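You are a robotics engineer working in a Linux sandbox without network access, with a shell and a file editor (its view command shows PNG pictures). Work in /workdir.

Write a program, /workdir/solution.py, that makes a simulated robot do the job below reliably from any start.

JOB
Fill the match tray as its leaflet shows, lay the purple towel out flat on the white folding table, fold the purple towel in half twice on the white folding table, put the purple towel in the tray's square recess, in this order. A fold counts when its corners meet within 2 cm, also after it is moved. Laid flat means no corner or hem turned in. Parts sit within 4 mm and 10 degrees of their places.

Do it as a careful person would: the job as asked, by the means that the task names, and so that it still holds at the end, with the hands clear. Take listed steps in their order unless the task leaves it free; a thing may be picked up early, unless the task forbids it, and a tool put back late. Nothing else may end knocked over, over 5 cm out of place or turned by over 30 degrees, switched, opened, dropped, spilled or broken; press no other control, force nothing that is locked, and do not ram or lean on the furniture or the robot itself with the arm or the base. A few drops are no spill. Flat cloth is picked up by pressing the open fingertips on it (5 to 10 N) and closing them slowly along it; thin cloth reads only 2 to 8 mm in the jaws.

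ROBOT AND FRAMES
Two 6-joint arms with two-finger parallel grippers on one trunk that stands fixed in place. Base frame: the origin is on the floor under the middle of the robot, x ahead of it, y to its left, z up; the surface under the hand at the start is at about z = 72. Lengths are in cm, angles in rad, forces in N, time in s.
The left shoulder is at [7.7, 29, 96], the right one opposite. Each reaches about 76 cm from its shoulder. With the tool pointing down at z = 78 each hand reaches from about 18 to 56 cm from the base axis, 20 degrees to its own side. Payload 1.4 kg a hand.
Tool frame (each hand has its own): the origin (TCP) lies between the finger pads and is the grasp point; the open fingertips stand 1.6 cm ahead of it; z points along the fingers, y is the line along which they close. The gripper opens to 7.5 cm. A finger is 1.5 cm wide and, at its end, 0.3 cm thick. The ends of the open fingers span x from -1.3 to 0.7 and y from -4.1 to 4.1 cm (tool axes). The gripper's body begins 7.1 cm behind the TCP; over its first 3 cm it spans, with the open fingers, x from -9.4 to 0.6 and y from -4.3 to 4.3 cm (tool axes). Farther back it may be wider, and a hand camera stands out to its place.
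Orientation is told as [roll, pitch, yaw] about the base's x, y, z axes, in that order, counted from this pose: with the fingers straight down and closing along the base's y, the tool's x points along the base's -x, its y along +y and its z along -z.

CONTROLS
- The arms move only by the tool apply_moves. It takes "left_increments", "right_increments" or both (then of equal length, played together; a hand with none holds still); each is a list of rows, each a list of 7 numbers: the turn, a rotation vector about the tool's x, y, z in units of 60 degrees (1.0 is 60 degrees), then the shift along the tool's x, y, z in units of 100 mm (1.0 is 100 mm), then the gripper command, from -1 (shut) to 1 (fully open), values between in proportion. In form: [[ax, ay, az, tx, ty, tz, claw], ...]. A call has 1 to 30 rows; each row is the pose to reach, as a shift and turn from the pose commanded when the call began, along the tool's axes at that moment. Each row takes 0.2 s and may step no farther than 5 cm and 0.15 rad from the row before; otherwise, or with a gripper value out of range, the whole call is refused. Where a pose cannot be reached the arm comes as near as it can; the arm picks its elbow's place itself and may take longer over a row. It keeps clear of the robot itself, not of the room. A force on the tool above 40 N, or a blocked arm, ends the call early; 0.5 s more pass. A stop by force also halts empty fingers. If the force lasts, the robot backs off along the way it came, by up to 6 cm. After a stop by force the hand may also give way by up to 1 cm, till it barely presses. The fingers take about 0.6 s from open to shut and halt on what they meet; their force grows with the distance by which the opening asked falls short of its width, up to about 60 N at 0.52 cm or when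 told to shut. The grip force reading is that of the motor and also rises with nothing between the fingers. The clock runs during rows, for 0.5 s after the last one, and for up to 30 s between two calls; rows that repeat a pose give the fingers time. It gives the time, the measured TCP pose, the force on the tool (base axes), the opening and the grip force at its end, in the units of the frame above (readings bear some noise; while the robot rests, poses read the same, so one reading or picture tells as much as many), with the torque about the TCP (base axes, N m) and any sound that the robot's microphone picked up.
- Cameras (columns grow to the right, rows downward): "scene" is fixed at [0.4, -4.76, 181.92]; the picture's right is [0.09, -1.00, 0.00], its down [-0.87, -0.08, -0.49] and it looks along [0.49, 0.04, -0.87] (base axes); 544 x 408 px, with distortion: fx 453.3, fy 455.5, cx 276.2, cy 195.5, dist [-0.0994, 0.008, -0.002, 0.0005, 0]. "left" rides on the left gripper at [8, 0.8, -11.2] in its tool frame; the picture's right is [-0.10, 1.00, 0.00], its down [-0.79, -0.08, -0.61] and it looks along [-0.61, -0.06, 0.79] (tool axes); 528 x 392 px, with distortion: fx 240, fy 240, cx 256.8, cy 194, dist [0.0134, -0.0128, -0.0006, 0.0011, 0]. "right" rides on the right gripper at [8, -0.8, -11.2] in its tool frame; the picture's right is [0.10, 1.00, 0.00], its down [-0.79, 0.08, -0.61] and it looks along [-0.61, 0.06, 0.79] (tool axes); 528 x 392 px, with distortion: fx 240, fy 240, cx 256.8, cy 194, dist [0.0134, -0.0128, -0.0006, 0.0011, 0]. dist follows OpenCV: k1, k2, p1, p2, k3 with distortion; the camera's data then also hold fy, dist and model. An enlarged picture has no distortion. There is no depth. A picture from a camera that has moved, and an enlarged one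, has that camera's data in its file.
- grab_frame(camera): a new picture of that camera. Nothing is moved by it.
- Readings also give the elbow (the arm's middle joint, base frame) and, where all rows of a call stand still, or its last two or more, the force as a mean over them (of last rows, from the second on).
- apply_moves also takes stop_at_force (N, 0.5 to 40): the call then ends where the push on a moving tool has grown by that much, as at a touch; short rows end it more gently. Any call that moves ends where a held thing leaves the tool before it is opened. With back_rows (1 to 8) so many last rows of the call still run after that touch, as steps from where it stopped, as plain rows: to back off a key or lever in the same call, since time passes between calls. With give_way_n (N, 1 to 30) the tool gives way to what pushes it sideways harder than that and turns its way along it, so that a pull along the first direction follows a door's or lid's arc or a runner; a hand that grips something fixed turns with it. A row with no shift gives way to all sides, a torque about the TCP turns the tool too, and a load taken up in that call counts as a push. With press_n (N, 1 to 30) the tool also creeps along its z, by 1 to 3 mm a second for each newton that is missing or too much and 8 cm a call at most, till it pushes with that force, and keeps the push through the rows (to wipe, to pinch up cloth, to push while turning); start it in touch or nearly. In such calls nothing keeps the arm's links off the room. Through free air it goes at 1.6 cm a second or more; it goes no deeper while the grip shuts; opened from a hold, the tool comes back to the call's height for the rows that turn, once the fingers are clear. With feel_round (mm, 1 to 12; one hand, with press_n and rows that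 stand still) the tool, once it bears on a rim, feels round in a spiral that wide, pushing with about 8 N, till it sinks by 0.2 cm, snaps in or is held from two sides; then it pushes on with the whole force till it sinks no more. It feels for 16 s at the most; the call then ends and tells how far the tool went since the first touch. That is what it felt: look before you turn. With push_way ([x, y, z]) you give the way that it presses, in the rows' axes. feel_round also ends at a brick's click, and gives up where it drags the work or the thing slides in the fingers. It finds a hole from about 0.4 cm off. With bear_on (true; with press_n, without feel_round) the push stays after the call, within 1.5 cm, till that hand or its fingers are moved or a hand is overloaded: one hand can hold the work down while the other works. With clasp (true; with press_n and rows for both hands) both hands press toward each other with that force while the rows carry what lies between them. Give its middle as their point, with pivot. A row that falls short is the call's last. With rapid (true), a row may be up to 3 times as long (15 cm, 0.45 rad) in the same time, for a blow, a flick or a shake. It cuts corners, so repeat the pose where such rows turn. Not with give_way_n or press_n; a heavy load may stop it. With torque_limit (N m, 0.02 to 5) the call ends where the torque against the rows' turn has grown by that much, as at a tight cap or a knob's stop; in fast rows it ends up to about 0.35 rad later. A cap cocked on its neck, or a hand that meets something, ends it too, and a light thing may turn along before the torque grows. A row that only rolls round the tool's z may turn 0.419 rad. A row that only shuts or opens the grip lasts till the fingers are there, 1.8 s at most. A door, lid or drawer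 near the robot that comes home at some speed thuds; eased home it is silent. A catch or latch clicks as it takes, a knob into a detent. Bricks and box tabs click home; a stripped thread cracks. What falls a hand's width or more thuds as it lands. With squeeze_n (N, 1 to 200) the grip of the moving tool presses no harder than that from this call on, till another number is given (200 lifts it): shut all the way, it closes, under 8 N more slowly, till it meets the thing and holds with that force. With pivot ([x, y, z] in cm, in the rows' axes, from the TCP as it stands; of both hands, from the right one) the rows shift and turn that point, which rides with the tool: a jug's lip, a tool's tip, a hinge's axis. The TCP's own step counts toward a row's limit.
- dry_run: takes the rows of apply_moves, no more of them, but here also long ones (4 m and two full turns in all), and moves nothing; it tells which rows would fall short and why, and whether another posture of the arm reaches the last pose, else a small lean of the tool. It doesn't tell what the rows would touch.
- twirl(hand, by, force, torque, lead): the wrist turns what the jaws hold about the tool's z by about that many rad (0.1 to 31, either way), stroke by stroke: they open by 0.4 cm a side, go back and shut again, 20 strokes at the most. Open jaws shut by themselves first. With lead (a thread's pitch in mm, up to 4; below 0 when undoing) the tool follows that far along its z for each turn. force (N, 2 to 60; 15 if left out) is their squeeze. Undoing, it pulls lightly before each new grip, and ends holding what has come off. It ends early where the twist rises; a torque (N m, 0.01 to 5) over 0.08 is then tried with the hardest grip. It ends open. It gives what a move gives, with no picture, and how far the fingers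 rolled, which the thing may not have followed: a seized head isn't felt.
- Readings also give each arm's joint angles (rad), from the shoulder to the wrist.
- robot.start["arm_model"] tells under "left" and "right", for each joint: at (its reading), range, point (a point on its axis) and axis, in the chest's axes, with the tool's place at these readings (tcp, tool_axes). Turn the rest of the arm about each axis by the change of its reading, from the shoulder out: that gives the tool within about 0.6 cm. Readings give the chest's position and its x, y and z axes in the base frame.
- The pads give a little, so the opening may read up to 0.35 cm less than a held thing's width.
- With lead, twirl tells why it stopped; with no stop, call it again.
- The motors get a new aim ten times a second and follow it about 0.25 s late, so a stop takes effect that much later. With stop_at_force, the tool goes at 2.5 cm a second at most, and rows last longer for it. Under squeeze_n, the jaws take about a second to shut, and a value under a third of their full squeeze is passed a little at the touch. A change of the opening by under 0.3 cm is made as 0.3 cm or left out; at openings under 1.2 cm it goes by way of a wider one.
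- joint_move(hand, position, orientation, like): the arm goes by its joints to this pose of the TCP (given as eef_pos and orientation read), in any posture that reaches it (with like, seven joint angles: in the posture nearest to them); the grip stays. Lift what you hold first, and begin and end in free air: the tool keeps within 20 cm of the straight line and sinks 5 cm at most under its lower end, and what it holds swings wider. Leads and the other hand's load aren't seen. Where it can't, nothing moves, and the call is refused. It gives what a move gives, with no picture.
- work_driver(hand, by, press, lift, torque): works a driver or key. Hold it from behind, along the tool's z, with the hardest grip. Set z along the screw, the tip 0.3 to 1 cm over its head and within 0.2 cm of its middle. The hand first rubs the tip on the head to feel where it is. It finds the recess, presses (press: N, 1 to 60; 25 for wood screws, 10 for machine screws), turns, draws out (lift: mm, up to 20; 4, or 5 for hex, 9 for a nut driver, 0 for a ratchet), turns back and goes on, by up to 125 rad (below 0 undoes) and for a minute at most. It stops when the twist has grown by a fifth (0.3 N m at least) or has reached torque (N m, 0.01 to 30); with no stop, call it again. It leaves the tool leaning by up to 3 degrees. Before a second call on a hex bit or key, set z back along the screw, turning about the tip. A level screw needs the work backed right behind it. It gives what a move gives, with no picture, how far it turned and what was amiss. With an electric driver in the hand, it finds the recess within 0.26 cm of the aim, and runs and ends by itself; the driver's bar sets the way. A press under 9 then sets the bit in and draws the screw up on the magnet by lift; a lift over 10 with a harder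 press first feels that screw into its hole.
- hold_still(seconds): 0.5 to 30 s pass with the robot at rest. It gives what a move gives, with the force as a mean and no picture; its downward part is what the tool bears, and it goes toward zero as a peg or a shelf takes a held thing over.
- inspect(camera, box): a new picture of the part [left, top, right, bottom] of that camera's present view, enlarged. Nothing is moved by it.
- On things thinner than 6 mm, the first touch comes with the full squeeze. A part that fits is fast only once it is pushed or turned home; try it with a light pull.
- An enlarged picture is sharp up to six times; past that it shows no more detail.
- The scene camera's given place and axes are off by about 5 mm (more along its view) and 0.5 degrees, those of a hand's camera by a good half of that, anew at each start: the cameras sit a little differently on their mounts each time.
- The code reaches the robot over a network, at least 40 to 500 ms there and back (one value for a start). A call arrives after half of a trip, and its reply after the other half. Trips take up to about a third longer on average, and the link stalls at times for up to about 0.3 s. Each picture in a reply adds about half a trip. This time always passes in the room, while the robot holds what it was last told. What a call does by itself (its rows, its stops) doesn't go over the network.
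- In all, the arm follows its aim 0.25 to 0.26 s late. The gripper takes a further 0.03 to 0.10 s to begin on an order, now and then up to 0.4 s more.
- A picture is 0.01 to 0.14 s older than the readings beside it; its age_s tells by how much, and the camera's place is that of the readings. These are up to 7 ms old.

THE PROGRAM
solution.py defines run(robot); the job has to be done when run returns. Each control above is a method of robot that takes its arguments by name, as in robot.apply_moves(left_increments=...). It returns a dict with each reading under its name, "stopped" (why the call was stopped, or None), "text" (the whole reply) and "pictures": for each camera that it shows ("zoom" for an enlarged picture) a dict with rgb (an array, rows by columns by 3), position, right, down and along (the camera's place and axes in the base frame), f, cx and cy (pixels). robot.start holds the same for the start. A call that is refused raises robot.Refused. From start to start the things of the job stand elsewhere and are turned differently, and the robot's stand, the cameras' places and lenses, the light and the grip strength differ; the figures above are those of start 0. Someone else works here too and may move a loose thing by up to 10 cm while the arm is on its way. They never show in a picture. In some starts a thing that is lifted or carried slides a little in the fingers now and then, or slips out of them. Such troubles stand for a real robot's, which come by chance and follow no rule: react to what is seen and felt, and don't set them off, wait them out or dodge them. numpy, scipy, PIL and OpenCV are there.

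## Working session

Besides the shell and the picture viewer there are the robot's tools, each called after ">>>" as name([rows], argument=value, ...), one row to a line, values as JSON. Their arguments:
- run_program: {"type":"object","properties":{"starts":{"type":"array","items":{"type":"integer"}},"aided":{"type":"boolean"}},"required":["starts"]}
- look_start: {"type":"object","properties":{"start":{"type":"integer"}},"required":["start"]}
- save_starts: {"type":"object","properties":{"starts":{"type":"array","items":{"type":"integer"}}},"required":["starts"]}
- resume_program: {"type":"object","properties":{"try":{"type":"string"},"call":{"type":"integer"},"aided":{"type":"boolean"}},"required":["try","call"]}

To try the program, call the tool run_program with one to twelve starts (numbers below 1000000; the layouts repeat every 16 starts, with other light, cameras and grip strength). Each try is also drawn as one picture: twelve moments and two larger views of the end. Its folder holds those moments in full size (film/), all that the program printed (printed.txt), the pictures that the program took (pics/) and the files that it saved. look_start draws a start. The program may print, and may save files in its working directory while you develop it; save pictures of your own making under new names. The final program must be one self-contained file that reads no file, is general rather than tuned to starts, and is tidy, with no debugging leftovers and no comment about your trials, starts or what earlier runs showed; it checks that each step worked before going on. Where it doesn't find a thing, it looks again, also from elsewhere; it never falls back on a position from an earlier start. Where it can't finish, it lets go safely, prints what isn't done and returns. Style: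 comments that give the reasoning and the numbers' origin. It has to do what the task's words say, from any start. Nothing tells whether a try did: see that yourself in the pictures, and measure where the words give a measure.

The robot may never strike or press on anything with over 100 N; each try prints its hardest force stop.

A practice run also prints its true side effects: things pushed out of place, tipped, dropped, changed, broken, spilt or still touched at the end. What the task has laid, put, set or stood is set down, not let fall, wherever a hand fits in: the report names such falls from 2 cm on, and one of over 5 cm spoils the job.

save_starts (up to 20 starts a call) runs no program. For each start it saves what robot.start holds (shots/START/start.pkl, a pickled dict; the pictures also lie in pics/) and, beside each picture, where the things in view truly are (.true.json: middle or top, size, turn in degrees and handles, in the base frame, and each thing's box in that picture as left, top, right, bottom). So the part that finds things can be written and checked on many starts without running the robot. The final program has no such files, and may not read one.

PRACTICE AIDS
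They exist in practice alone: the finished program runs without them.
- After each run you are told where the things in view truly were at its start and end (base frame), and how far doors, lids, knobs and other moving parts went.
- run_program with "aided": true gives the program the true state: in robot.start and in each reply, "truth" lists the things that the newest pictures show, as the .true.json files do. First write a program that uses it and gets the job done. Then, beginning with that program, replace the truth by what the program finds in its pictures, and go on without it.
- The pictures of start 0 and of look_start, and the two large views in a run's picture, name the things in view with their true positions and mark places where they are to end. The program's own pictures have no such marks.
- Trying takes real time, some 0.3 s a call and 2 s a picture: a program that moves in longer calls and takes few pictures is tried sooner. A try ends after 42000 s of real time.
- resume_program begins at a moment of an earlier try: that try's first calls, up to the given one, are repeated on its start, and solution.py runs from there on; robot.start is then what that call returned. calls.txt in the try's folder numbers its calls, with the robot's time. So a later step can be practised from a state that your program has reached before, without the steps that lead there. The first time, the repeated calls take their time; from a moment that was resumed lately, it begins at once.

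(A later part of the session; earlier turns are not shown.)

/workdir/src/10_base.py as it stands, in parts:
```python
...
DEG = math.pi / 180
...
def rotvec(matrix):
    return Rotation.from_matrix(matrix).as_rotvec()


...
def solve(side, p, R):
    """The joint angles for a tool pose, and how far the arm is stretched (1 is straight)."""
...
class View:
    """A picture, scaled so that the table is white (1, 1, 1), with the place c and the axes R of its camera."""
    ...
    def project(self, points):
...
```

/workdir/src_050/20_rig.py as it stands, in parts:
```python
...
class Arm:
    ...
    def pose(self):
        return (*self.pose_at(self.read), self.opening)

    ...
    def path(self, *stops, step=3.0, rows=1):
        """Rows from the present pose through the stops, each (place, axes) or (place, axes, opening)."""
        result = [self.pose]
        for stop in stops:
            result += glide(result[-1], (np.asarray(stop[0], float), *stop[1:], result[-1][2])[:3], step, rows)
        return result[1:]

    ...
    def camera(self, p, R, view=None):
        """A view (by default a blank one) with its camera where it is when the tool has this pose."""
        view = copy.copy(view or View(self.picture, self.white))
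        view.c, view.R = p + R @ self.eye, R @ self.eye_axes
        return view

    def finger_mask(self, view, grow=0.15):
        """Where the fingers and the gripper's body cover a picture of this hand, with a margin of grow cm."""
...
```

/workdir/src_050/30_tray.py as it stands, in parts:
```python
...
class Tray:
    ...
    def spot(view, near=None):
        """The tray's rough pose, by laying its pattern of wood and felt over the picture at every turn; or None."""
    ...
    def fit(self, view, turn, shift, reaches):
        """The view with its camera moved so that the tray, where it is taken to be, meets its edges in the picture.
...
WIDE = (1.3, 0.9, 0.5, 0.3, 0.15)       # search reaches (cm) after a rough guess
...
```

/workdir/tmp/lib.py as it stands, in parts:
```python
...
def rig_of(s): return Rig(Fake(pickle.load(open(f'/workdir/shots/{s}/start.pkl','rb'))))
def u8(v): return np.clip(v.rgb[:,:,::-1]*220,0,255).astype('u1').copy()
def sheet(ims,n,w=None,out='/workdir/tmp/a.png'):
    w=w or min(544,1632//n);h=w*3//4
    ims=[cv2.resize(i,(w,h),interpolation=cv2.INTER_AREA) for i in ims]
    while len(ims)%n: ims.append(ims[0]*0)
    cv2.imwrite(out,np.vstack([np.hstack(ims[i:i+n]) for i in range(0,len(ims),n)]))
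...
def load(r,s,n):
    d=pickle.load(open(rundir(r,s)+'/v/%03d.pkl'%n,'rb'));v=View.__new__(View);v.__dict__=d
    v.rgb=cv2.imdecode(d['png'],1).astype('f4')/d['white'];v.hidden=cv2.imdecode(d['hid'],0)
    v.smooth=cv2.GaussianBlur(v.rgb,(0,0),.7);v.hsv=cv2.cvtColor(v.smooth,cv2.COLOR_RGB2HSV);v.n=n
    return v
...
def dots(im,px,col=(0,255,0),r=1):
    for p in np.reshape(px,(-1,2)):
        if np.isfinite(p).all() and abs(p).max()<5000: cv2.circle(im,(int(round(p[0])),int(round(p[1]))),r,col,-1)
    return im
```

```bash
cd /workdir && python3 - <<'EOF'
import numpy as np
from scipy.spatial.distance import pdist
C={203:[[22.5,-13.9],[21.9,-13.6],[21.7,-13.0],[21.8,-14.6]],204:[[22.0,-33.5],[22.4,-33.0],[23.1,-32.2],[22.7,-34.0]],206:[[25.8,-23.9],[26.2,-24.2],[26.2,-22.5],[25.8,-22.8]],
207:[[26.6,-28.0],[25.7,-29.0],[25.8,-29.2],[26.1,-27.7]],208:[[25.5,-23.6],[26.8,-23.4],[26.4,-22.1],[25.7,-22.2]],209:[[25.9,-29.0],[25.9,-28.2],[26.4,-27.6],[26.0,-29.3]],
211:[[21.5,-14.5],[21.5,-13.6],[21.8,-13.2],[22.0,-14.8]],212:[[25.5,-24.4],[25.7,-23.9],[26.2,-23.1],[25.7,-23.5]],213:[[22.3,-29.8],[22.0,-28.2],[21.4,-29.2],[21.5,-29.8]],214:[[26.3,-23.3],[25.8,-24.0],[25.9,-24.7],[25.8,-23.0]]}
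for s,c in C.items(): print(s,round(pdist(np.array(c)).max(),2))
EOF
ls runs/051_start205/pics | grep png | tr '\n' ' '; echo; cut -c1-200 runs/051_start205/calls.txt; cat src/30_tray.py
```

```text
203 1.6
204 1.84
206 1.7
207 1.53
208 1.75
209 1.75
211 1.61
212 1.48
213 1.68
214 1.7
000_left.png 000_right.png 000_scene.png 001_scene.png 003_scene.png 004_zoom.png 008_zoom.png 010_zoom.png 013_zoom.png 015_zoom.png 018_zoom.png 020_zoom.png 023_zoom.png 025_zoom.png 
1 0.3 s grab_frame
2 5.0 s apply_moves
3 5.2 s grab_frame
4 6.2 s inspect
5 7.4 s joint_move
6 11.0 s apply_moves
7 11.3 s inspect
8 15.4 s apply_moves
9 15.7 s inspect
10 18.2 s apply_moves
11 18.5 s inspect
12 20.8 s apply_moves
13 21.1 s inspect
14 24.8 s apply_moves
15 25.1 s inspect
16 28.6 s apply_moves
17 28.9 s inspect
18 31.2 s apply_moves
19 31.5 s inspect
20 33.2 s apply_moves
21 33.5 s inspect
22 37.6 s apply_moves
23 40.8 s apply_moves


# -------------------------------------------------------------------------------------------------- edge fitting

def search_edges(view, outline, reach, contrast):
    """Looks for a model's edges in a picture, up to reach (cm) across each of them.

    outline holds points, their tangents and the directions that lead out of the thing. contrast(inner, outer, deep)
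    rates a step between two colours, given the pixels a little farther inside as well. Returns which points were
    found, their pixels and the edges' normals in the picture.
    """
    points, tangents, outward = outline
    pixels = view.project(points)
    normals = (view.project(points + 0.02 * tangents) - pixels)[:, ::-1] * [1, -1]
    normals *= np.sign(((view.project(points + 0.02 * outward) - pixels) * normals).sum(1, keepdims=True))
    normals /= np.maximum(np.linalg.norm(normals, axis=1, keepdims=True), 1e-9)
    span = max(reach * view.scale(points.mean(0)), 2.5)
    steps = np.linspace(-span, span, 2 * min(int(span * 3), 40) + 1)
    line = pixels[:, None] + normals[:, None] * steps[None, :, None]
    half = normals[:, None] * max(0.8, span / 30)
    strength = contrast(sample(view.smooth, line - half), sample(view.smooth, line + half), line - 3 * half)
    strength *= view.shows(line) & (sample(view.hidden, line) == 0)
    best = np.clip(strength.argmax(1), 1, len(steps) - 2)
    a, b, c = (strength[np.arange(len(points)), best + k] for k in (-1, 0, 1))
    found = (b > 0.04) & (b >= np.maximum(a, c)) & (np.minimum(a, c) > 0) & (sample(view.hidden, pixels) == 0)
    shift = steps[best] + (steps[1] - steps[0]) * (c - a) / (2 * np.maximum(2 * b - a - c, 1e-6))
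    return found, pixels + normals * shift[:, None], normals


def fit_edges(model, guess, spread, reaches, contrast):
    """Fits model(x) -> (view, outline) to the picture's edges; spread tells how far x may be from its guess.

    Returns x, and the share of the outline's points in sight that lie on an edge.
    """
    x = guess = np.array(guess, float)
    for reach in reaches:
        view, outline = model(x)
        found, pixels, normals = search_edges(view, outline, reach, contrast)
        scale = view.scale(outline[0].mean(0))
        grain = max(0.5, 0.015 * scale)     # how well one edge point is known, in pixels

        def misfit(x):
            view, outline = model(x)
            return np.r_[((view.project(outline[0]) - pixels) * normals).sum(1)[found] / grain, (x - guess) / spread]

        def loss(z):
            # Edge points that are far off are outliers and lose their weight; the guess keeps its pull.
            k = np.r_[np.full(found.sum(), max(1.0, reach * scale / 6 / grain) ** 2), np.full(len(x), 1e6)]
            return np.array([k * np.log1p(z / k), 1 / (1 + z / k), np.zeros(len(z))])

        result = least_squares(misfit, x, loss=loss, x_scale=spread, max_nfev=12)
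        x = result.x
    view, outline = model(x)
    pixels = view.project(outline[0])
    in_sight = (view.shows(pixels) & (sample(view.hidden, pixels) == 0)).sum()
    return x, (abs(result.fun[:-len(x)]) < 2.5).sum() / max(in_sight, min(0.3 * len(pixels), 36))


def ring(centre, radius, count):
    """The outline of a level circle."""
    outward = np.array([toward(2 * math.pi * (i + 0.5) / count) for i in range(count)])
    return np.array([centre + radius * outward, np.cross(UP, outward), outward])


def oblong(centre, half, step, yaw=0.0):
    """The outline of a level rectangle, without its very corners."""
    sides = []
    for i in range(4):
        out, along = toward(yaw + i * math.pi / 2), toward(yaw + (i + 1) * math.pi / 2)
        length = half[1 - i % 2]
        shares = np.linspace(-1, 1, max(4, round(2 * length / step))) * (length - min(0.4, 0.25 * length))
        sides += [[centre + half[i % 2] * out + share * along, along, out] for share in shares]
    return np.array(sides).transpose(1, 0, 2)


# ----------------------------------------------------------------------------------------------------- the tray
# In the tray's own axes u runs along it toward the pockets and v to the left. The measures were taken from enlarged
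# pictures. Each hole is (u, v, radius or half width, square or not), named after what the leaflet puts in it.

TRAY_HALF, TRAY_TOP, TRAY_FLOOR = (16.8, 10.6), TABLE + 1.8, TABLE + 0.4
RECESS_U, RECESS_HALF = -6.5, (9.5, 9.8)
HOLES = {'white ball': (6.8, 7.0, 2.2, False), 'red ball': (6.8, 0.0, 2.2, False),
         'yellow ball': (6.8, -7.0, 2.2, False), 'blue chalk': (13.8, 8.5, 1.3, True),
         'green chalk': (13.8, 4.1, 1.3, True), 'timer': (13.8, -0.2, 1.3, False), 'pick': (13.8, -4.1, 0.9, False),
         'shaper': (13.8, -8.3, 1.5, False)}


def tray_outline():
    """All edges of the tray's top in its own axes, and which of them are the outer ones."""
    inner = [oblong(at((RECESS_U, 0), TRAY_TOP), RECESS_HALF, 0.7)]
    for u, v, size, square in HOLES.values():
        centre = at((u, v), TRAY_TOP)
        inner.append(oblong(centre, (size, size), 0.4) if square else ring(centre, size, 24))
    inner = np.concatenate(inner, 1) * np.array([1, 1, -1])[:, None, None]
    edges = np.concatenate([inner, oblong(at((0, 0), TRAY_TOP), TRAY_HALF, 0.7)], 1)
    return edges, np.arange(edges.shape[1]) >= inner.shape[1]


def woodiness(view):
    return view.tint(24, 13, 0.33, 0.16)


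def purple(view):
    """Where the towel shows. Seen at a slant it has a pale sheen, so the limit follows how vivid it looks."""
    vivid = view.hsv[..., 1][view.tint(282, 30, 0.15, 0.2) > 0.5]
    return view.tint(282, 30, min(0.17, 0.42 * np.median(vivid)) if len(vivid) > 200 else 0.17, 0.1)


class Tray:
    EDGES, OUTER = tray_outline()

    def __init__(self, x, y, yaw):
        self.centre, self.yaw, self.axes = np.array([x, y, 0.0]), yaw, rot([0, 0, yaw])

    def point(self, u, v, z=TRAY_TOP):
        return self.centre + self.axes @ [u, v, z]

    def local(self, points):
        return (np.asarray(points) - self.centre) @ self.axes

    def corners(self):
        return np.array([self.point(i * TRAY_HALF[0], j * TRAY_HALF[1]) for i in (-1, 1) for j in (-1, 1)])

    @staticmethod
    def spot(view, near=None):
        """The tray's rough pose, by laying its pattern of wood and felt over the picture at every turn; or None."""
        cell = 0.5
        chart = Chart(near.centre - 38, near.centre + 38, cell) if near else Chart((-10, -90), (110, 90), cell)
        seen = 1 - view.hidden.astype(np.float32)
        layers = [chart.draw(view, seen * layer, TRAY_TOP) for layer in (
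            woodiness(view), view.tint(131, 24, 0.2, 0.1), ramp(view.hsv[..., 2], 0.5, 0.6) * (view.hsv[..., 1] < 0.15))]
        grid = Chart((-22, -22), (22.01, 22.01), cell).xy

        def match(yaw):
            u, v = np.moveaxis(grid @ rot([0, 0, yaw])[:2, :2], -1, 0)
            outside = np.maximum(abs(u) - TRAY_HALF[0], abs(v) - TRAY_HALF[1])
            felt = (abs(u - RECESS_U) < RECESS_HALF[0]) & (abs(v) < RECESS_HALF[1])
            for hole in HOLES.values():
                felt |= np.hypot(u - hole[0], v - hole[1]) < hole[2]
            body, rim = outside < 0, (outside > 0) & (outside < 2)
            wood = body & ~felt
            patterns = wood - 0.5 * felt - 0.5 * rim, 1.0 * felt - wood - 0.5 * rim, 0.3 * rim - body
            brown, green, white = (cv2.filter2D(layer, -1, np.float32(pattern) * cell ** 2, borderType=cv2.BORDER_CONSTANT)
                                   for layer, pattern in zip(layers, patterns))
            # Green alone may be a shirt, so it counts only as far as there is wood with it.
            _, best, _, pixel = cv2.minMaxLoc(brown + np.minimum(green, 3 * brown) + white)
            return best, *chart.places(pixel), yaw

        best = max(map(match, near.yaw + np.arange(-5, 6) * 8 * DEG if near else np.arange(45) * 8 * DEG))
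        best = max(map(match, best[3] + np.arange(-3, 4) * 1.5 * DEG))
        return Tray(*best[1:]) if best[0] > 150 else None      # the whole tray has 712 cm2

    def fit(self, view, turn, shift, reaches):
        """The view with its camera moved so that the tray, where it is taken to be, meets its edges in the picture.

        turn and shift tell how far the camera may be off. Also returns how much of the outline fits.
        """
        edges = self.EDGES @ self.axes.T
        edges[0] += self.centre
        # Where the tray's outer wall shows, its top edge is wood against wood.
        used = ~(self.OUTER & (((view.c - edges[0]) * edges[2]).sum(1) > -1))
        edges, outer, wood = edges[:, used], self.OUTER[used, None], view.tint(18, 26, 0.13, 0.1)    # glare pales it

        def contrast(inner, beyond, deep):
            # Wood is redder than felt and shadow, and far less blue than the table.
            return np.where(outer, (beyond - inner)[..., 2], (inner - beyond)[..., 0]) * (sample(wood, deep) > 0.5)

        change, quality = fit_edges(lambda x: (view.moved(x), edges), np.zeros(6), np.repeat([turn, shift], 3),
                                    reaches, contrast)
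        return view.moved(change), quality

    def as_seen(self, view, fitted):
        """Where the tray is if the camera is at view's place, given the view fitted to this tray."""
        turn = view.R @ fitted.R.T
        middle = view.c + turn @ (self.point(0, 0) - fitted.c)
        return Tray(middle[0], middle[1], heading(turn @ self.axes[:, 0]))


# -------------------------------------------------------------------------------------------------- calibration

APEX = np.array([0.68, 0.13, 1.53])     # the point of a fingertip that stands out in its hand's picture (y past the pad)
WIDE = (1.3, 0.9, 0.5, 0.3, 0.15)       # search reaches (cm) after a rough guess


def vantage(arm, target, yaw, tilt, distance, off_axis=17 * DEG):
    """The tool pose that shows a point from that far away; by default where the fingers leave the picture free."""
    R = attitude(yaw, tilt)
    return target - R @ (distance * np.array([-math.sin(off_axis), 0, math.cos(off_axis)]) + arm.eye), R


def bare_table(*views, under_towel=False):
    """A chart of the table, and on it how far (cm) each place is from anything that is not plain, white table.

    under_towel tells where the towel and its shadow count as table.
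    """
    chart, bare = Chart((10, -70), (75, 80), 0.5), False
    for view in views:
        white = (view.hsv[..., 2] > 0.55) & (view.hsv[..., 1] < 0.2) & (view.hidden == 0)
        towel = cv2.dilate(chart.draw(view, purple(view), TABLE), np.ones((7, 7), np.uint8)) > 0.5
        bare |= (chart.draw(view, white.astype(np.float32), TABLE) > 0.6) | towel & under_towel
    return chart, cv2.distanceTransform(np.pad(bare, 1).astype(np.uint8), cv2.DIST_L2, 5)[1:-1, 1:-1] * chart.cell


def fingertips(rig, arm):
    """Where the two open fingertips are in their hand's picture; None unless both stand against something plain."""
    p, R, _ = arm.pose
    apexes = [APEX * [1, sign, 1] + [0, sign * arm.gap / 2, 0] for sign in (-1, 1)]
    view = arm.camera(np.zeros(3), np.eye(3), rig.look(arm, [p + R @ apex for apex in apexes], 1.6))
    value, pixels = view.hsv[..., 2], []
    grid = np.stack(np.meshgrid(*map(np.arange, view.size)), -1)
    for apex in apexes:
        expected, scale = view.project(apex), view.scale(apex)
        ahead = unit(view.project(apex + [0.05, 0, 0.1]) - expected)
        near = np.linalg.norm(grid - expected, axis=-1) < 1.4 * scale
        dark, bright = np.percentile(value[near], [4, 60])
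        finger = (near & (value < (dark + bright) / 2)).astype(np.uint8)
        contours = cv2.findContours(finger, cv2.RETR_EXTERNAL, cv2.CHAIN_APPROX_NONE)[0]
        if bright - dark < 0.2 or not contours:
            return None
        contour = max(contours, key=cv2.contourArea)[:, 0].astype(float)
        reach = contour @ ahead
        tip = contour[reach > reach.max() - 0.06 * scale].mean(0)
        tip += ahead * (reach.max() + 0.5 - tip @ ahead)
        # A true tip is a wedge of about 100 degrees with nothing else dark around it.
        around = np.linalg.norm(grid - tip, axis=-1) < 0.5 * scale
        if norm(tip - expected) > 1.1 * scale or not 0.23 < finger[around].mean() < 0.34:
            return None
        pixels.append(tip)
    # A shift of the camera moves both tips alike.
    apart = np.diff(pixels - view.project(apexes), axis=0)[0] / view.scale(apexes[0])
    return (view, np.array(apexes), np.array(pixels)) if abs(apart[0]) < 0.55 and abs(apart[1]) < 0.2 else None


def measure_fingertips(rig, arm, chart, room):
    """Holds the open fingers over the barest stretches of table until their tips have been measured."""
    options = []
    for turn, reach, tilt in itertools.product(range(-70, 71, 10), range(34, 66, 4), (0, 20)):
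        target = at(SHOULDER[arm.side] + reach * toward(turn * DEG), TABLE)
        p, R = vantage(arm, target, turn * DEG, tilt * DEG, 29 + tilt / 2, 30 * DEG)
        if arm.slack(p, R) > 0.1 and p[0] > 27:
            behind = [target + k * (8 + tilt / 8) * R[:, 1] for k in (-1, 1)]
            options.append((min(sample(room, chart.pixels(behind)).min(), 8) - 0.02 * reach, p, R))
    options.sort(key=lambda option: -option[0])
    for _, p, R in options[:12:3]:
        rig.go(arm, p, R, OPEN)
        tips = fingertips(rig, arm)
        if tips:
            return tips
    return None


def tray_postures(rig, arm, tray):
    """Safe tool poses that show the tray, near ones first, and as unlike each other as may be."""
    target = tray.point(2, 0)
    radial = heading(target - SHOULDER[arm.side])
    poses = []
    for distance in 29, 36, 44, 52, 60:
        for turn, tilt in itertools.product((0, -25, 25, -55, 55), (0, 12, 24, 36, 45)):
            p, R = vantage(arm, target, radial + turn * DEG, tilt * DEG, distance)
            if (85 < p[2] < 99 and arm.slack(p, R) > 0.12 and (p + R @ arm.eye)[2] > 93 and p[0] > 24
                    and tray.local(p)[0] < 12):
                poses.append((p, R))
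        if len(poses) >= 10:
            break
    postures = np.array([arm.joints(*pose)[0] * [2, 2, 2, 1, 1, 0.6] for pose in poses])
    order = [0] if poses else []
    while len(order) < min(len(poses), 7):
        order.append(int(np.linalg.norm(postures[:, None] - postures[order], axis=-1).min(1).argmax()))
    return [poses[i] for i in order]


def calibrate(rig):
    """Finds the joints' offsets, the three cameras' true places and the tray, all from pictures of the tray.

    The readings are off by up to 6 degrees, but nearly all of that is one constant for each joint.
    """
    left, right = rig.arms.values()
    tray = Tray.spot(rig.look())
    rig.park(left, right, clear=tray and tray.corners())
    overview = rig.look()
    tray = (Tray.spot(overview) or tray or search_with_hand(rig, right, Tray.spot)
            or search_with_hand(rig, left, Tray.spot))
    if tray is None:
        raise Trouble('the tray was not found')
    scene = rig.look(None, tray.corners(), 4.0)
    fitted, scene_quality = tray.fit(scene, 0.01, 0.7, WIDE)
    if scene_quality > 0.4:
        tray = tray.as_seen(scene, fitted)
    tips, sights = {}, []
    for arm in left, right:
        tips[arm] = measure_fingertips(rig, arm, *bare_table(overview))
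        count = 0
        for p, R in tray_postures(rig, arm, tray):
            rig.go(arm, p, R)
            view = rig.look(arm, tray.corners(), 4.0)
            rough = Tray.spot(view, tray)
            if rough:
                fitted, quality = rough.fit(view, 0.08, 2.0, WIDE)
                if quality > 0.5:
                    sights.append((arm, arm.read, rough.local(fitted.c), rough.axes.T @ fitted.R))
                    count += 1
            if count == 3:
                break
        if count < 2:
            raise Trouble(f'the {arm.side} camera could not measure the tray')
    seen, tray = tray.point(0, 0), adjust(rig, tray, sights, tips)
    # The hands may place the tray 3 cm from where the scene camera saw it, so that camera is first turned to match.
    aim = np.cross(unit(seen - scene.c), unit(tray.point(0, 0) - scene.c))
    fitted, quality = tray.fit(scene.moved(np.r_[aim, 0, 0, 0]), 0.01, 0.7, WIDE)
    if quality > 0.4:
        rig.scene.c, rig.scene.R = fitted.c, fitted.R
    return tray


def adjust(rig, tray, sights, tips):
    """Solves for the tray's pose and, for each arm, its joint offsets, its camera's place and the TCP's error."""
    arms = list(rig.arms.values())
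    first = np.array([*tray.centre[:2], tray.yaw] + [0.0] * 30)
    # How far each may be off, as the task describes them: degrees at the wrist, yet only millimetres at the TCP.
    spread = np.array([0.9, 0.9, 0.009] + 2 * ([0.007] * 3 + [0.032] * 3 + [0.3] * 3 + [0.005] * 3 + [0.1] * 3))

    def unpack(x):
        copies = {arm: copy.copy(arm) for arm in arms}
        for (arm, other), own in zip(copies.items(), x[3:].reshape(2, 15)):
            other.eye, other.eye_axes = arm.eye + own[6:9], rot(own[9:12]) @ arm.eye_axes
            other.trim(SAG + own[:6], own[12:])
        return Tray(*x[:3]), copies

    def misfit(x):
        tray, copies = unpack(x)
        errors = []
        for arm, read, place, axes in sights:
            p, R = copies[arm].pose_at(read)
            eye, eye_axes = p + R @ copies[arm].eye, R @ copies[arm].eye_axes
            sight = (TRAY_TOP * UP - place) @ axes
            # The joints' play leaves 1.2 mm and 0.25 degrees unexplained; a far, slanting view tells less.
            far = max(1.0, (norm(sight) / 30) ** 2)
            errors += [(eye + eye_axes @ sight - tray.point(0, 0)) / (0.12 + 0.002 * norm(sight) * far),
                       rotvec(tray.axes @ axes @ eye_axes.T) / (0.0045 * far)]
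        for arm in arms:
            if tips[arm]:
                view, apexes, pixels = tips[arm]
                view = copies[arm].camera(np.zeros(3), np.eye(3), view)
                errors.append((view.project(apexes) - pixels).ravel() / view.scale(apexes[0]) / 0.015)
        errors = np.concatenate(errors)
        return np.r_[(x - first) / spread, errors / (1 + (errors / 3) ** 2) ** 0.25]     # outliers count for less

    tray, copies = unpack(least_squares(misfit, first, x_scale=spread).x)
    for arm, other in copies.items():
        arm.offset, arm.shift, arm.eye, arm.eye_axes = other.offset, other.shift, other.eye, other.eye_axes
    return tray


def search_with_hand(rig, arm, find):
    """Sweeps a hand's camera over the table until find(view) gives something."""
    result = None
    for turn in 0, 35, 70:
        yaw = (turn - 10) * DEG * (-1 if arm.side == 'left' else 1)
        rig.go(arm, at(SHOULDER[arm.side] + 38 * toward(yaw), 97.0), attitude(yaw, 15 * DEG))
        result = find(rig.look(arm))
        if result:
            break
    return result
```

View /workdir/runs/051_start205/film.png

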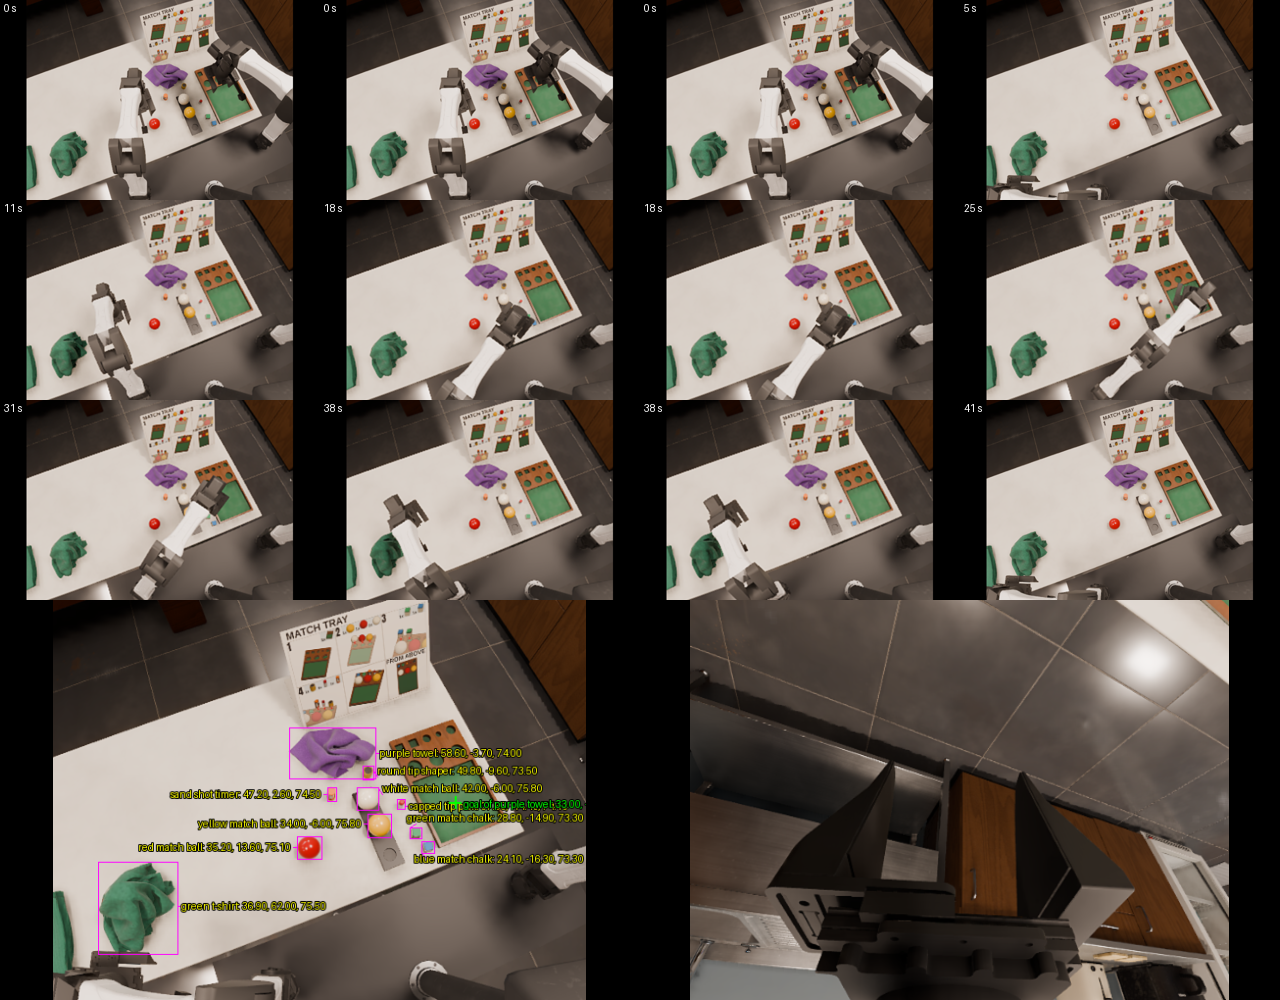

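```bash
cd /workdir && sed -n 1,200p src/20_rig.py | grep -n "def look" ; grep -n "def look" -A42 src/20_rig.py; grep -n "class Rig" -A26 src/20_rig.py; cat runs/051_start205/pics/010_zoom.json; python3 - <<'EOF'
import cv2,glob,numpy as np
fs=sorted(glob.glob('/workdir/runs/051_start205/pics/*zoom.png'))
ims=[]
for f in fs:
    im=cv2.resize(cv2.imread(f),(500,375));cv2.putText(im,f[-12:-9],(4,22),0,.8,(0,255,255),2);ims.append(im)
cv2.imwrite('/workdir/tmp/a.png',np.vstack([np.hstack(ims[i:i+3]) for i in (0,3,6)]))
EOF
```

```text
236:    def look(self, arm=None, around=None, margin=0.0):
237-        """A new picture of a hand's camera, or of the scene camera; enlarged around some points if they are given."""
238-        name = arm.side if arm else 'scene'
239-        whole = arm.camera(*arm.pose[:2]) if arm else self.scene
240-        box = None
241-        if around is not None:
242-            pixels = np.clip(whole.project(np.reshape(around, (-1, 3))), 0, whole.size)
243-            grow = margin * whole.scale(np.reshape(around, (-1, 3)).mean(0))
244-            # Enlarging adds detail up to six times; the box gets the picture's own shape and stays inside it.
245-            half = max(((np.ptp(pixels, axis=0) / 2 + grow) / whole.size).max(), 0.5 / 6) * whole.size
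246-            if half[0] < 0.42 * whole.size[0]:
247-                middle = np.clip((pixels.min(0) + pixels.max(0)) / 2, half, whole.size - half)
248-                box = [int(round(value)) for value in (*(middle - half), *(middle + half))]
249-        if box:
250-            picture = self.robot.inspect(camera=name, box=box)['pictures']['zoom']
251-        else:
252-            picture = self.robot.grab_frame(camera=name)['pictures'][name]
253-        view = View(picture, arm.white if arm else self.white)
254-        if arm:
255-            # An arm may still be settling when its move has ended, so the picture's own reading counts.
256-            R = view.R @ arm.given_eye[1].T
257-            arm.read = solve(arm.side, view.c - R @ arm.given_eye[0], R)[0]
258-            whole = arm.camera(*arm.pose[:2], view)
259-        view.c, view.R = whole.c, whole.R
260-        view.hidden = arm.finger_mask(view) if arm else self.arms_mask(view)
261-        return view
262-
263-    def arms_mask(self, view, postures=None):
264-        """Where the arms cover a scene picture, drawn as rows of balls that hold links, motors and hand cameras."""
265-        mask = np.zeros(view.rgb.shape[:2], np.uint8)
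266-        for arm, read in (postures or {arm: arm.read for arm in self.arms.values()}).items():
267-            points, R = arm.skeleton(read)
268-            tcp = points[-1]
269-            links = [(points[0] - 10 * UP, points[0], 4.5), (points[0], points[1], 5.0), (points[1], points[2], 6.0),
270-                     (points[2], points[3], 6.0), (points[3], tcp + R @ [-4.4, 0, -8], 4.0),
271-                     (tcp + R @ [-4.4, 0, -5], tcp + R @ [-4.4, 0, -8], 7.0), (tcp + R @ [0, 4, 1], tcp + R @ [0, -4, 1], 1.5),
272-                     (tcp + R @ [-4.4, 0, -12.5], tcp + R @ [8.8, 0, -12.1], 2.0)]
273-            for a, b, radius in links:
274-                beads = np.linspace(a, b, 2 + int(2 * norm(b - a) / radius))
275-                for bead, pixel in zip(beads, np.clip(view.project(beads), -9000, 9000).astype(int).tolist()):
276-                    if unit(bead - view.c) @ view.R[:, 2] > 0.4:
277-                        cv2.circle(mask, pixel, int(min(radius * view.scale(bead), 2000)) + 1, 1, -1)
278-        return mask
153:class Rig:
154-    """The robot: two arms and three cameras."""
155-
156-    def __init__(self, robot):
157-        self.robot, self.time = robot, float(robot.start['time'])
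158-        self.arms = {side: Arm(side, robot.start) for side in SIDES}
159-        picture = robot.start['pictures']['scene']
160-        self.white = table_white(picture['rgb'])
161-        self.scene = View(picture, self.white)
162-
163-    def take(self, reply):
164-        self.time = float(reply.get('time', self.time))
165-        for arm in self.arms.values():
166-            arm.take(reply)
167-        return reply
168-
169-    def move(self, paths, touching=False, **options):
170-        """Plays the rows of one or both arms, {arm: rows}. Returns why it stopped early, or None."""
171-        count = max(len(rows) for rows in paths.values())
172-        tracks = {arm: [(*arm.command, arm.opening)] + arm.commands(rows + rows[-1:] * (count - len(rows)))
173-                  for arm, rows in paths.items()}
174-        i = 1
175-        while i < len(next(iter(tracks.values()))):
176-            # The lead can make a row longer than the 5 cm and 0.15 rad allowed; such rows are halved.
177-            if any(norm(t[i][0] - t[i - 1][0]) > 4.9 or norm(rotvec(t[i][1].T @ t[i - 1][1])) > 0.135
178-                   for t in tracks.values()):
179-                for track in tracks.values():
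{"position": [27.04, -5.4, 95.9], "right": [0.8991, 0.4363, 0.037], "down": [0.0861, -0.259, 0.962], "along": [0.4293, -0.8618, -0.2704], "f": 344.4, "cx": 272.6, "cy": 280.0, "age_s": 0.04}
```

View /workdir/tmp/a.png

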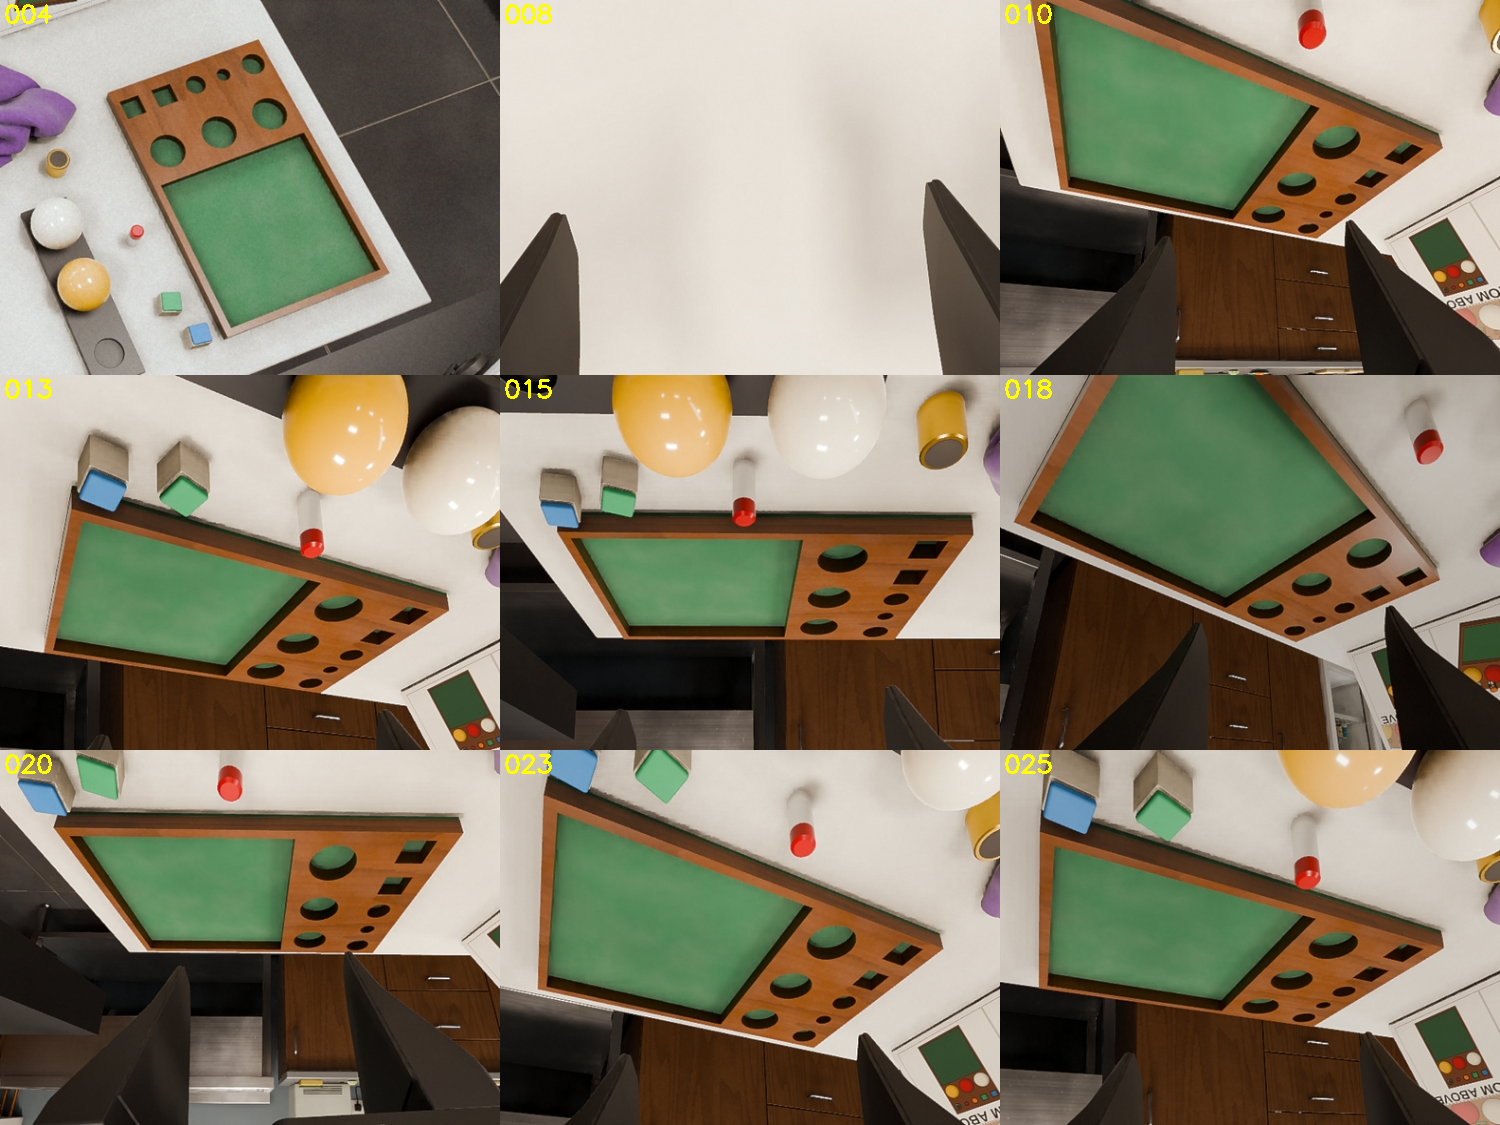

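>>> save_starts(starts=[205])

```text
shots/205: start.pkl, pics/000_scene.true.json, pics/000_right.true.json, pics/000_left.true.json
```

```bash
cd /workdir && sed -n 1,152p src/20_rig.py
```

```text
# ------------------------------------------------------------------------------------------------------ the rig

OPEN = 7.5
# Friction holds a joint until its command leads the reading by this much, going down and going up
# (measured with small steps of each joint; the values are kept up to date as the arm moves).
DEAD_BAND = np.array([[-4.5, -16.0, -9.0, -9.0, -9.0, -6.0], [4.5, 11.5, 7.0, 8.0, 9.0, 6.0]]) / 1000
STIFFNESS = np.array([60.0, 61.0, 60.0, 19.0, 19.0, 19.0])     # N m per rad of lead, from pressing on the table
# Against its readings each arm's mount is pitched up, and its joints sag by as much. The readings are true at one
# pose, with the fingers down and this far from the shoulder. All three were measured with pictures and touches.
MOUNT, SAG, TRUE_AT = rot([0, -1.4 * DEG, 0]), np.array([0, 1.25, 0.4, -0.4, 0, 0]) * DEG, np.array([34.0, 0.0, -2.0])
# The outline of an open finger in the tool's axes, measured on enlarged side views of the gripper:
# z, the least and the greatest x, and the thickness there.
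FINGER = np.array([[1.6, -0.45, 0.65, 0.3], [-1.0, -2.9, 0.7, 0.8], [-3.0, -4.8, 0.75, 1.5], [-4.2, -6.3, 0.8, 1.9],
                   [-5.3, -9.5, 0.8, 2.2], [-6.3, -9.5, 0.8, 2.3]])
TIP = FINGER[0, 0]


def finger_corners(opening, sign):
    return np.array([[x, sign * (opening / 2 + y), z] for z, x0, x1, thick in FINGER for x in (x0, x1)
                     for y in (0, thick)])


def pad(R):
    """The point, in the tool's axes, where the shut fingertips meet the table."""
    return np.array([0.1 + 0.55 * np.clip(-R[2, 0] / 0.15, -1, 1), 0.0, TIP])


class Arm:
    """One arm. Its poses are true ones: the readings plus the joint offsets and the shift found by calibration."""

    def __init__(self, side, start):
        self.side = side
        self.trim(SAG, 0.0)
        self.band = DEAD_BAND.copy()
        self.opening = OPEN
        self.take(start)
        self.picture = start['pictures'][side]
        self.white = table_white(self.picture['rgb'])
        view = View(self.picture, self.white)
        p, R = self.command = forward(side, self.read)
        self.eye, self.eye_axes = self.given_eye = (view.c - p) @ R, R.T @ view.R
        self.command_known = False

    def take(self, reply):
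        """Keeps a reply's readings. The tool's pose has more digits than the joint angles, so they come from it."""
        R = Rotation.from_euler('xyz', reply[self.side + '_orientation']).as_matrix() @ DOWN
        self.read = solve(self.side, np.array(reply[self.side + '_eef_pos'], float), R)[0]
        self.gap = float(reply[self.side + '_finger_gap'])
        self.force = np.array(reply.get(self.side + '_mean force', reply[self.side + '_ft_force']), float)

    def trim(self, offset, error):
        """Sets the joints' offsets, and the shift that leaves only this error where the readings are true."""
        home = SHOULDER[self.side] + TRUE_AT
        self.offset = offset
        self.shift = home + error - MOUNT @ forward(self.side, solve(self.side, home, DOWN)[0] + offset)[0]

    def skeleton(self, read):
        points, R = skeleton(self.side, read + self.offset)
        return points @ MOUNT.T + self.shift, MOUNT @ R

    def pose_at(self, read):
        points, R = self.skeleton(read)
        return points[-1], R

    def joints(self, p, R):
        """What the joints read at a true pose, and how far the arm is stretched there."""
        q, stretch = solve(self.side, (p - self.shift) @ MOUNT, MOUNT.T @ R)
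        return q - self.offset, stretch

    @property
    def pose(self):
        return (*self.pose_at(self.read), self.opening)

    def slack(self, p, R):
        """How far (rad) a pose is from the nearest joint limit or from the straight arm; below 0 it is out of reach."""
        q, stretch = self.joints(p, R)
        return min((q - LIMITS[:, 0]).min(), (LIMITS[:, 1] - q).min(), (0.995 - stretch) * 8)

    def eased(self, p, R):
        """The axes R, with the fingers leaning outward as much more as the wrist's range and the arm's length need."""
        for _ in range(25):
            q, stretch = self.joints(p, R)
            excess = max((q[3] - LIMITS[3, 1] + 0.03) / 3, (stretch - 0.993) * 2)
            if excess < 3e-4:
                break
            R = rot(min(excess, 0.1) * toward(q[0] - math.pi / 2)) @ R
        return R

    def pushing(self, p, R, force):
        """The pose to ask for so that the tool, stopped at (p, R), pushes with this force. The joints are springs."""
        q = self.joints(p, R)[0]
        levers = np.array([self.pose_at(q + 1e-4 * joint)[0] - self.pose_at(q)[0] for joint in np.eye(6)]) / 1e-2
        return self.pose_at(q + levers @ force / STIFFNESS)

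    def path(self, *stops, step=3.0, rows=1):
        """Rows from the present pose through the stops, each (place, axes) or (place, axes, opening)."""
        result = [self.pose]
        for stop in stops:
            result += glide(result[-1], (np.asarray(stop[0], float), *stop[1:], result[-1][2])[:3], step, rows)
        return result[1:]

    def swing(self, p, R, opening=None, start=None):
        """Rows to a pose with all joints turning evenly, for long ways through free air."""
        start = start or self.pose
        q0, q1 = (self.joints(place, self.eased(place, axes))[0] for place, axes in (start[:2], (p, R)))
        coarse = [self.pose_at(q0 + t * (q1 - q0)) for t in np.linspace(0, 1, 7)]
        n = math.ceil(sum(max(norm(b[0] - a[0]) / 3.4, norm(rotvec(a[1].T @ b[1])) / 0.1)
                          for a, b in zip(coarse, coarse[1:]))) + 1
        poses = [self.pose_at(q0 + ease(t) * (q1 - q0)) for t in np.arange(1, n + 1) / n]
        floor = min(start[0][2], p[2])
        return [(at(place, max(place[2], floor)), axes, start[2] if opening is None else opening) for place, axes in poses]

    def commands(self, rows):
        """The poses to command for these rows: each joint leads by its dead band in the way that it turns."""
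        low, high = self.band
        lead = np.clip(solve(self.side, *self.command)[0] - self.read, low, high)
        before, result = self.read, []
        for p, R, opening in rows:
            q = self.joints(p, self.eased(p, R))[0]
            lead = np.clip(lead + (q - before) / 0.003 * (high - low), low, high)
            result.append((*forward(self.side, np.clip(q + lead, *(0.995 * LIMITS.T))), opening))
            before = q
        return result

    def learn(self, before):
        """After a free move, what a joint still lags behind its command is the edge of its dead band."""
        lead = solve(self.side, *self.command)[0] - self.read
        for j, moved in enumerate(self.read - before):
            edge = int(moved > 0)
            if 0.003 < abs(moved) < 0.12 and abs(lead[j] - self.band[edge, j]) < 0.008:
                self.band[edge, j] += 0.35 * (lead[j] - self.band[edge, j])

    def camera(self, p, R, view=None):
        """A view (by default a blank one) with its camera where it is when the tool has this pose."""
        view = copy.copy(view or View(self.picture, self.white))
        view.c, view.R = p + R @ self.eye, R @ self.eye_axes
        return view

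    def finger_mask(self, view, grow=0.15):
        """Where the fingers and the gripper's body cover a picture of this hand, with a margin of grow cm."""
        mask = np.zeros(view.rgb.shape[:2], np.uint8)
        local = self.camera(np.zeros(3), np.eye(3), view)
        body = np.array(list(itertools.product((-9.5, 0.9), (-6.5, 6.5), (-6.0, -9.0))))
        pieces = [finger_corners(self.gap, sign)[i:i + 8] for sign in (-1, 1) for i in range(0, 20, 4)]
        for corners in pieces + [body]:
            cv2.fillConvexPoly(mask, cv2.convexHull(np.round(local.project(corners)).astype(np.int32)), 1)
        size = 2 * round(grow * local.scale(np.zeros(3))) + 1
        return cv2.dilate(mask, np.ones((size, size), np.uint8))
```

```bash
cd /workdir && cat > tmp/cal.py <<'EOF'
exec(open('/workdir/tmp/lib.py').read())
import os
def rawpic(path):
    d=json.load(open(path[:-4]+'.json'));d=dict(d,rgb=cv2.imread(path)[:,:,::-1]);d.setdefault('f',d.get('fx'));return d
def hand_view(rig,arm,path):
    view=View(rawpic(path),arm.white);R=view.R@arm.given_eye[1].T
    arm.read=solve(arm.side,view.c-R@arm.given_eye[0],R)[0];whole=arm.camera(*arm.pose[:2],view)
    view.c,view.R=whole.c,whole.R;view.hidden=arm.finger_mask(view);return view
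def draw(view,tray,im=None,col=(0,255,255)):
    im=u8(view) if im is None else im
    return dots(im,view.project(tray.EDGES[0]@tray.axes.T+tray.centre),col)
if __name__=='__main__':
    rig=rig_of(205);arm=rig.arms['left'];tray=Tray(39.5,-29.9,0);ims=[]
    for n in 10,13,15,18,20,23,25:
        view=hand_view(rig,arm,'/workdir/runs/051_start205/pics/%03d_zoom.png'%n);rough=Tray.spot(view,tray);im=draw(view,tray,None,(255,0,255))
        if rough:
            fitted,q=rough.fit(view,0.08,2.0,WIDE);draw(view,rough,im,(255,255,0));draw(fitted,rough,im)
            print(n,rough.centre,round(rough.yaw/DEG,1),'q %.2f'%q,'turn',rotvec(fitted.R@view.R.T)/DEG,'shift',fitted.c-view.c)
        else: print(n,None)
        ims.append(im)
    sheet(ims,3,500)
EOF
python3 tmp/cal.py
```

```text
10 [ 41.  -33.4   0. ] 0.0 q 0.20 turn [ 1.99  4.29 -1.42] shift [1.72 1.15 2.99]
13 [ 44.  -36.9   0. ] -1.5 q 0.21 turn [ 2.27  3.61 -3.43] shift [4.44 0.44 2.93]
15 [ 42.  -33.9   0. ] -8.0 q 0.88 turn [ 1.82  3.59 -8.48] shift [ 9.42 -3.84 -0.64]
18 [ 41.5 -33.4   0. ] 0.0 q 1.00 turn [ 3.97  3.06 -0.52] shift [ 4.03 -2.09 -0.3 ]
20 [ 40.  -32.4   0. ] 0.0 q 0.30 turn [ 2.9  -1.41 -0.46] shift [-0.63 -1.22  0.44]
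23 [ 42.  -34.4   0. ] 0.0 q 0.42 turn [6.3  1.33 1.48] shift [ 0.72 -3.43  2.6 ]
25 [ 43.  -35.9   0. ] 4.5 q 0.25 turn [-0.97  5.83 -0.21] shift [1.07 2.15 2.64]
```

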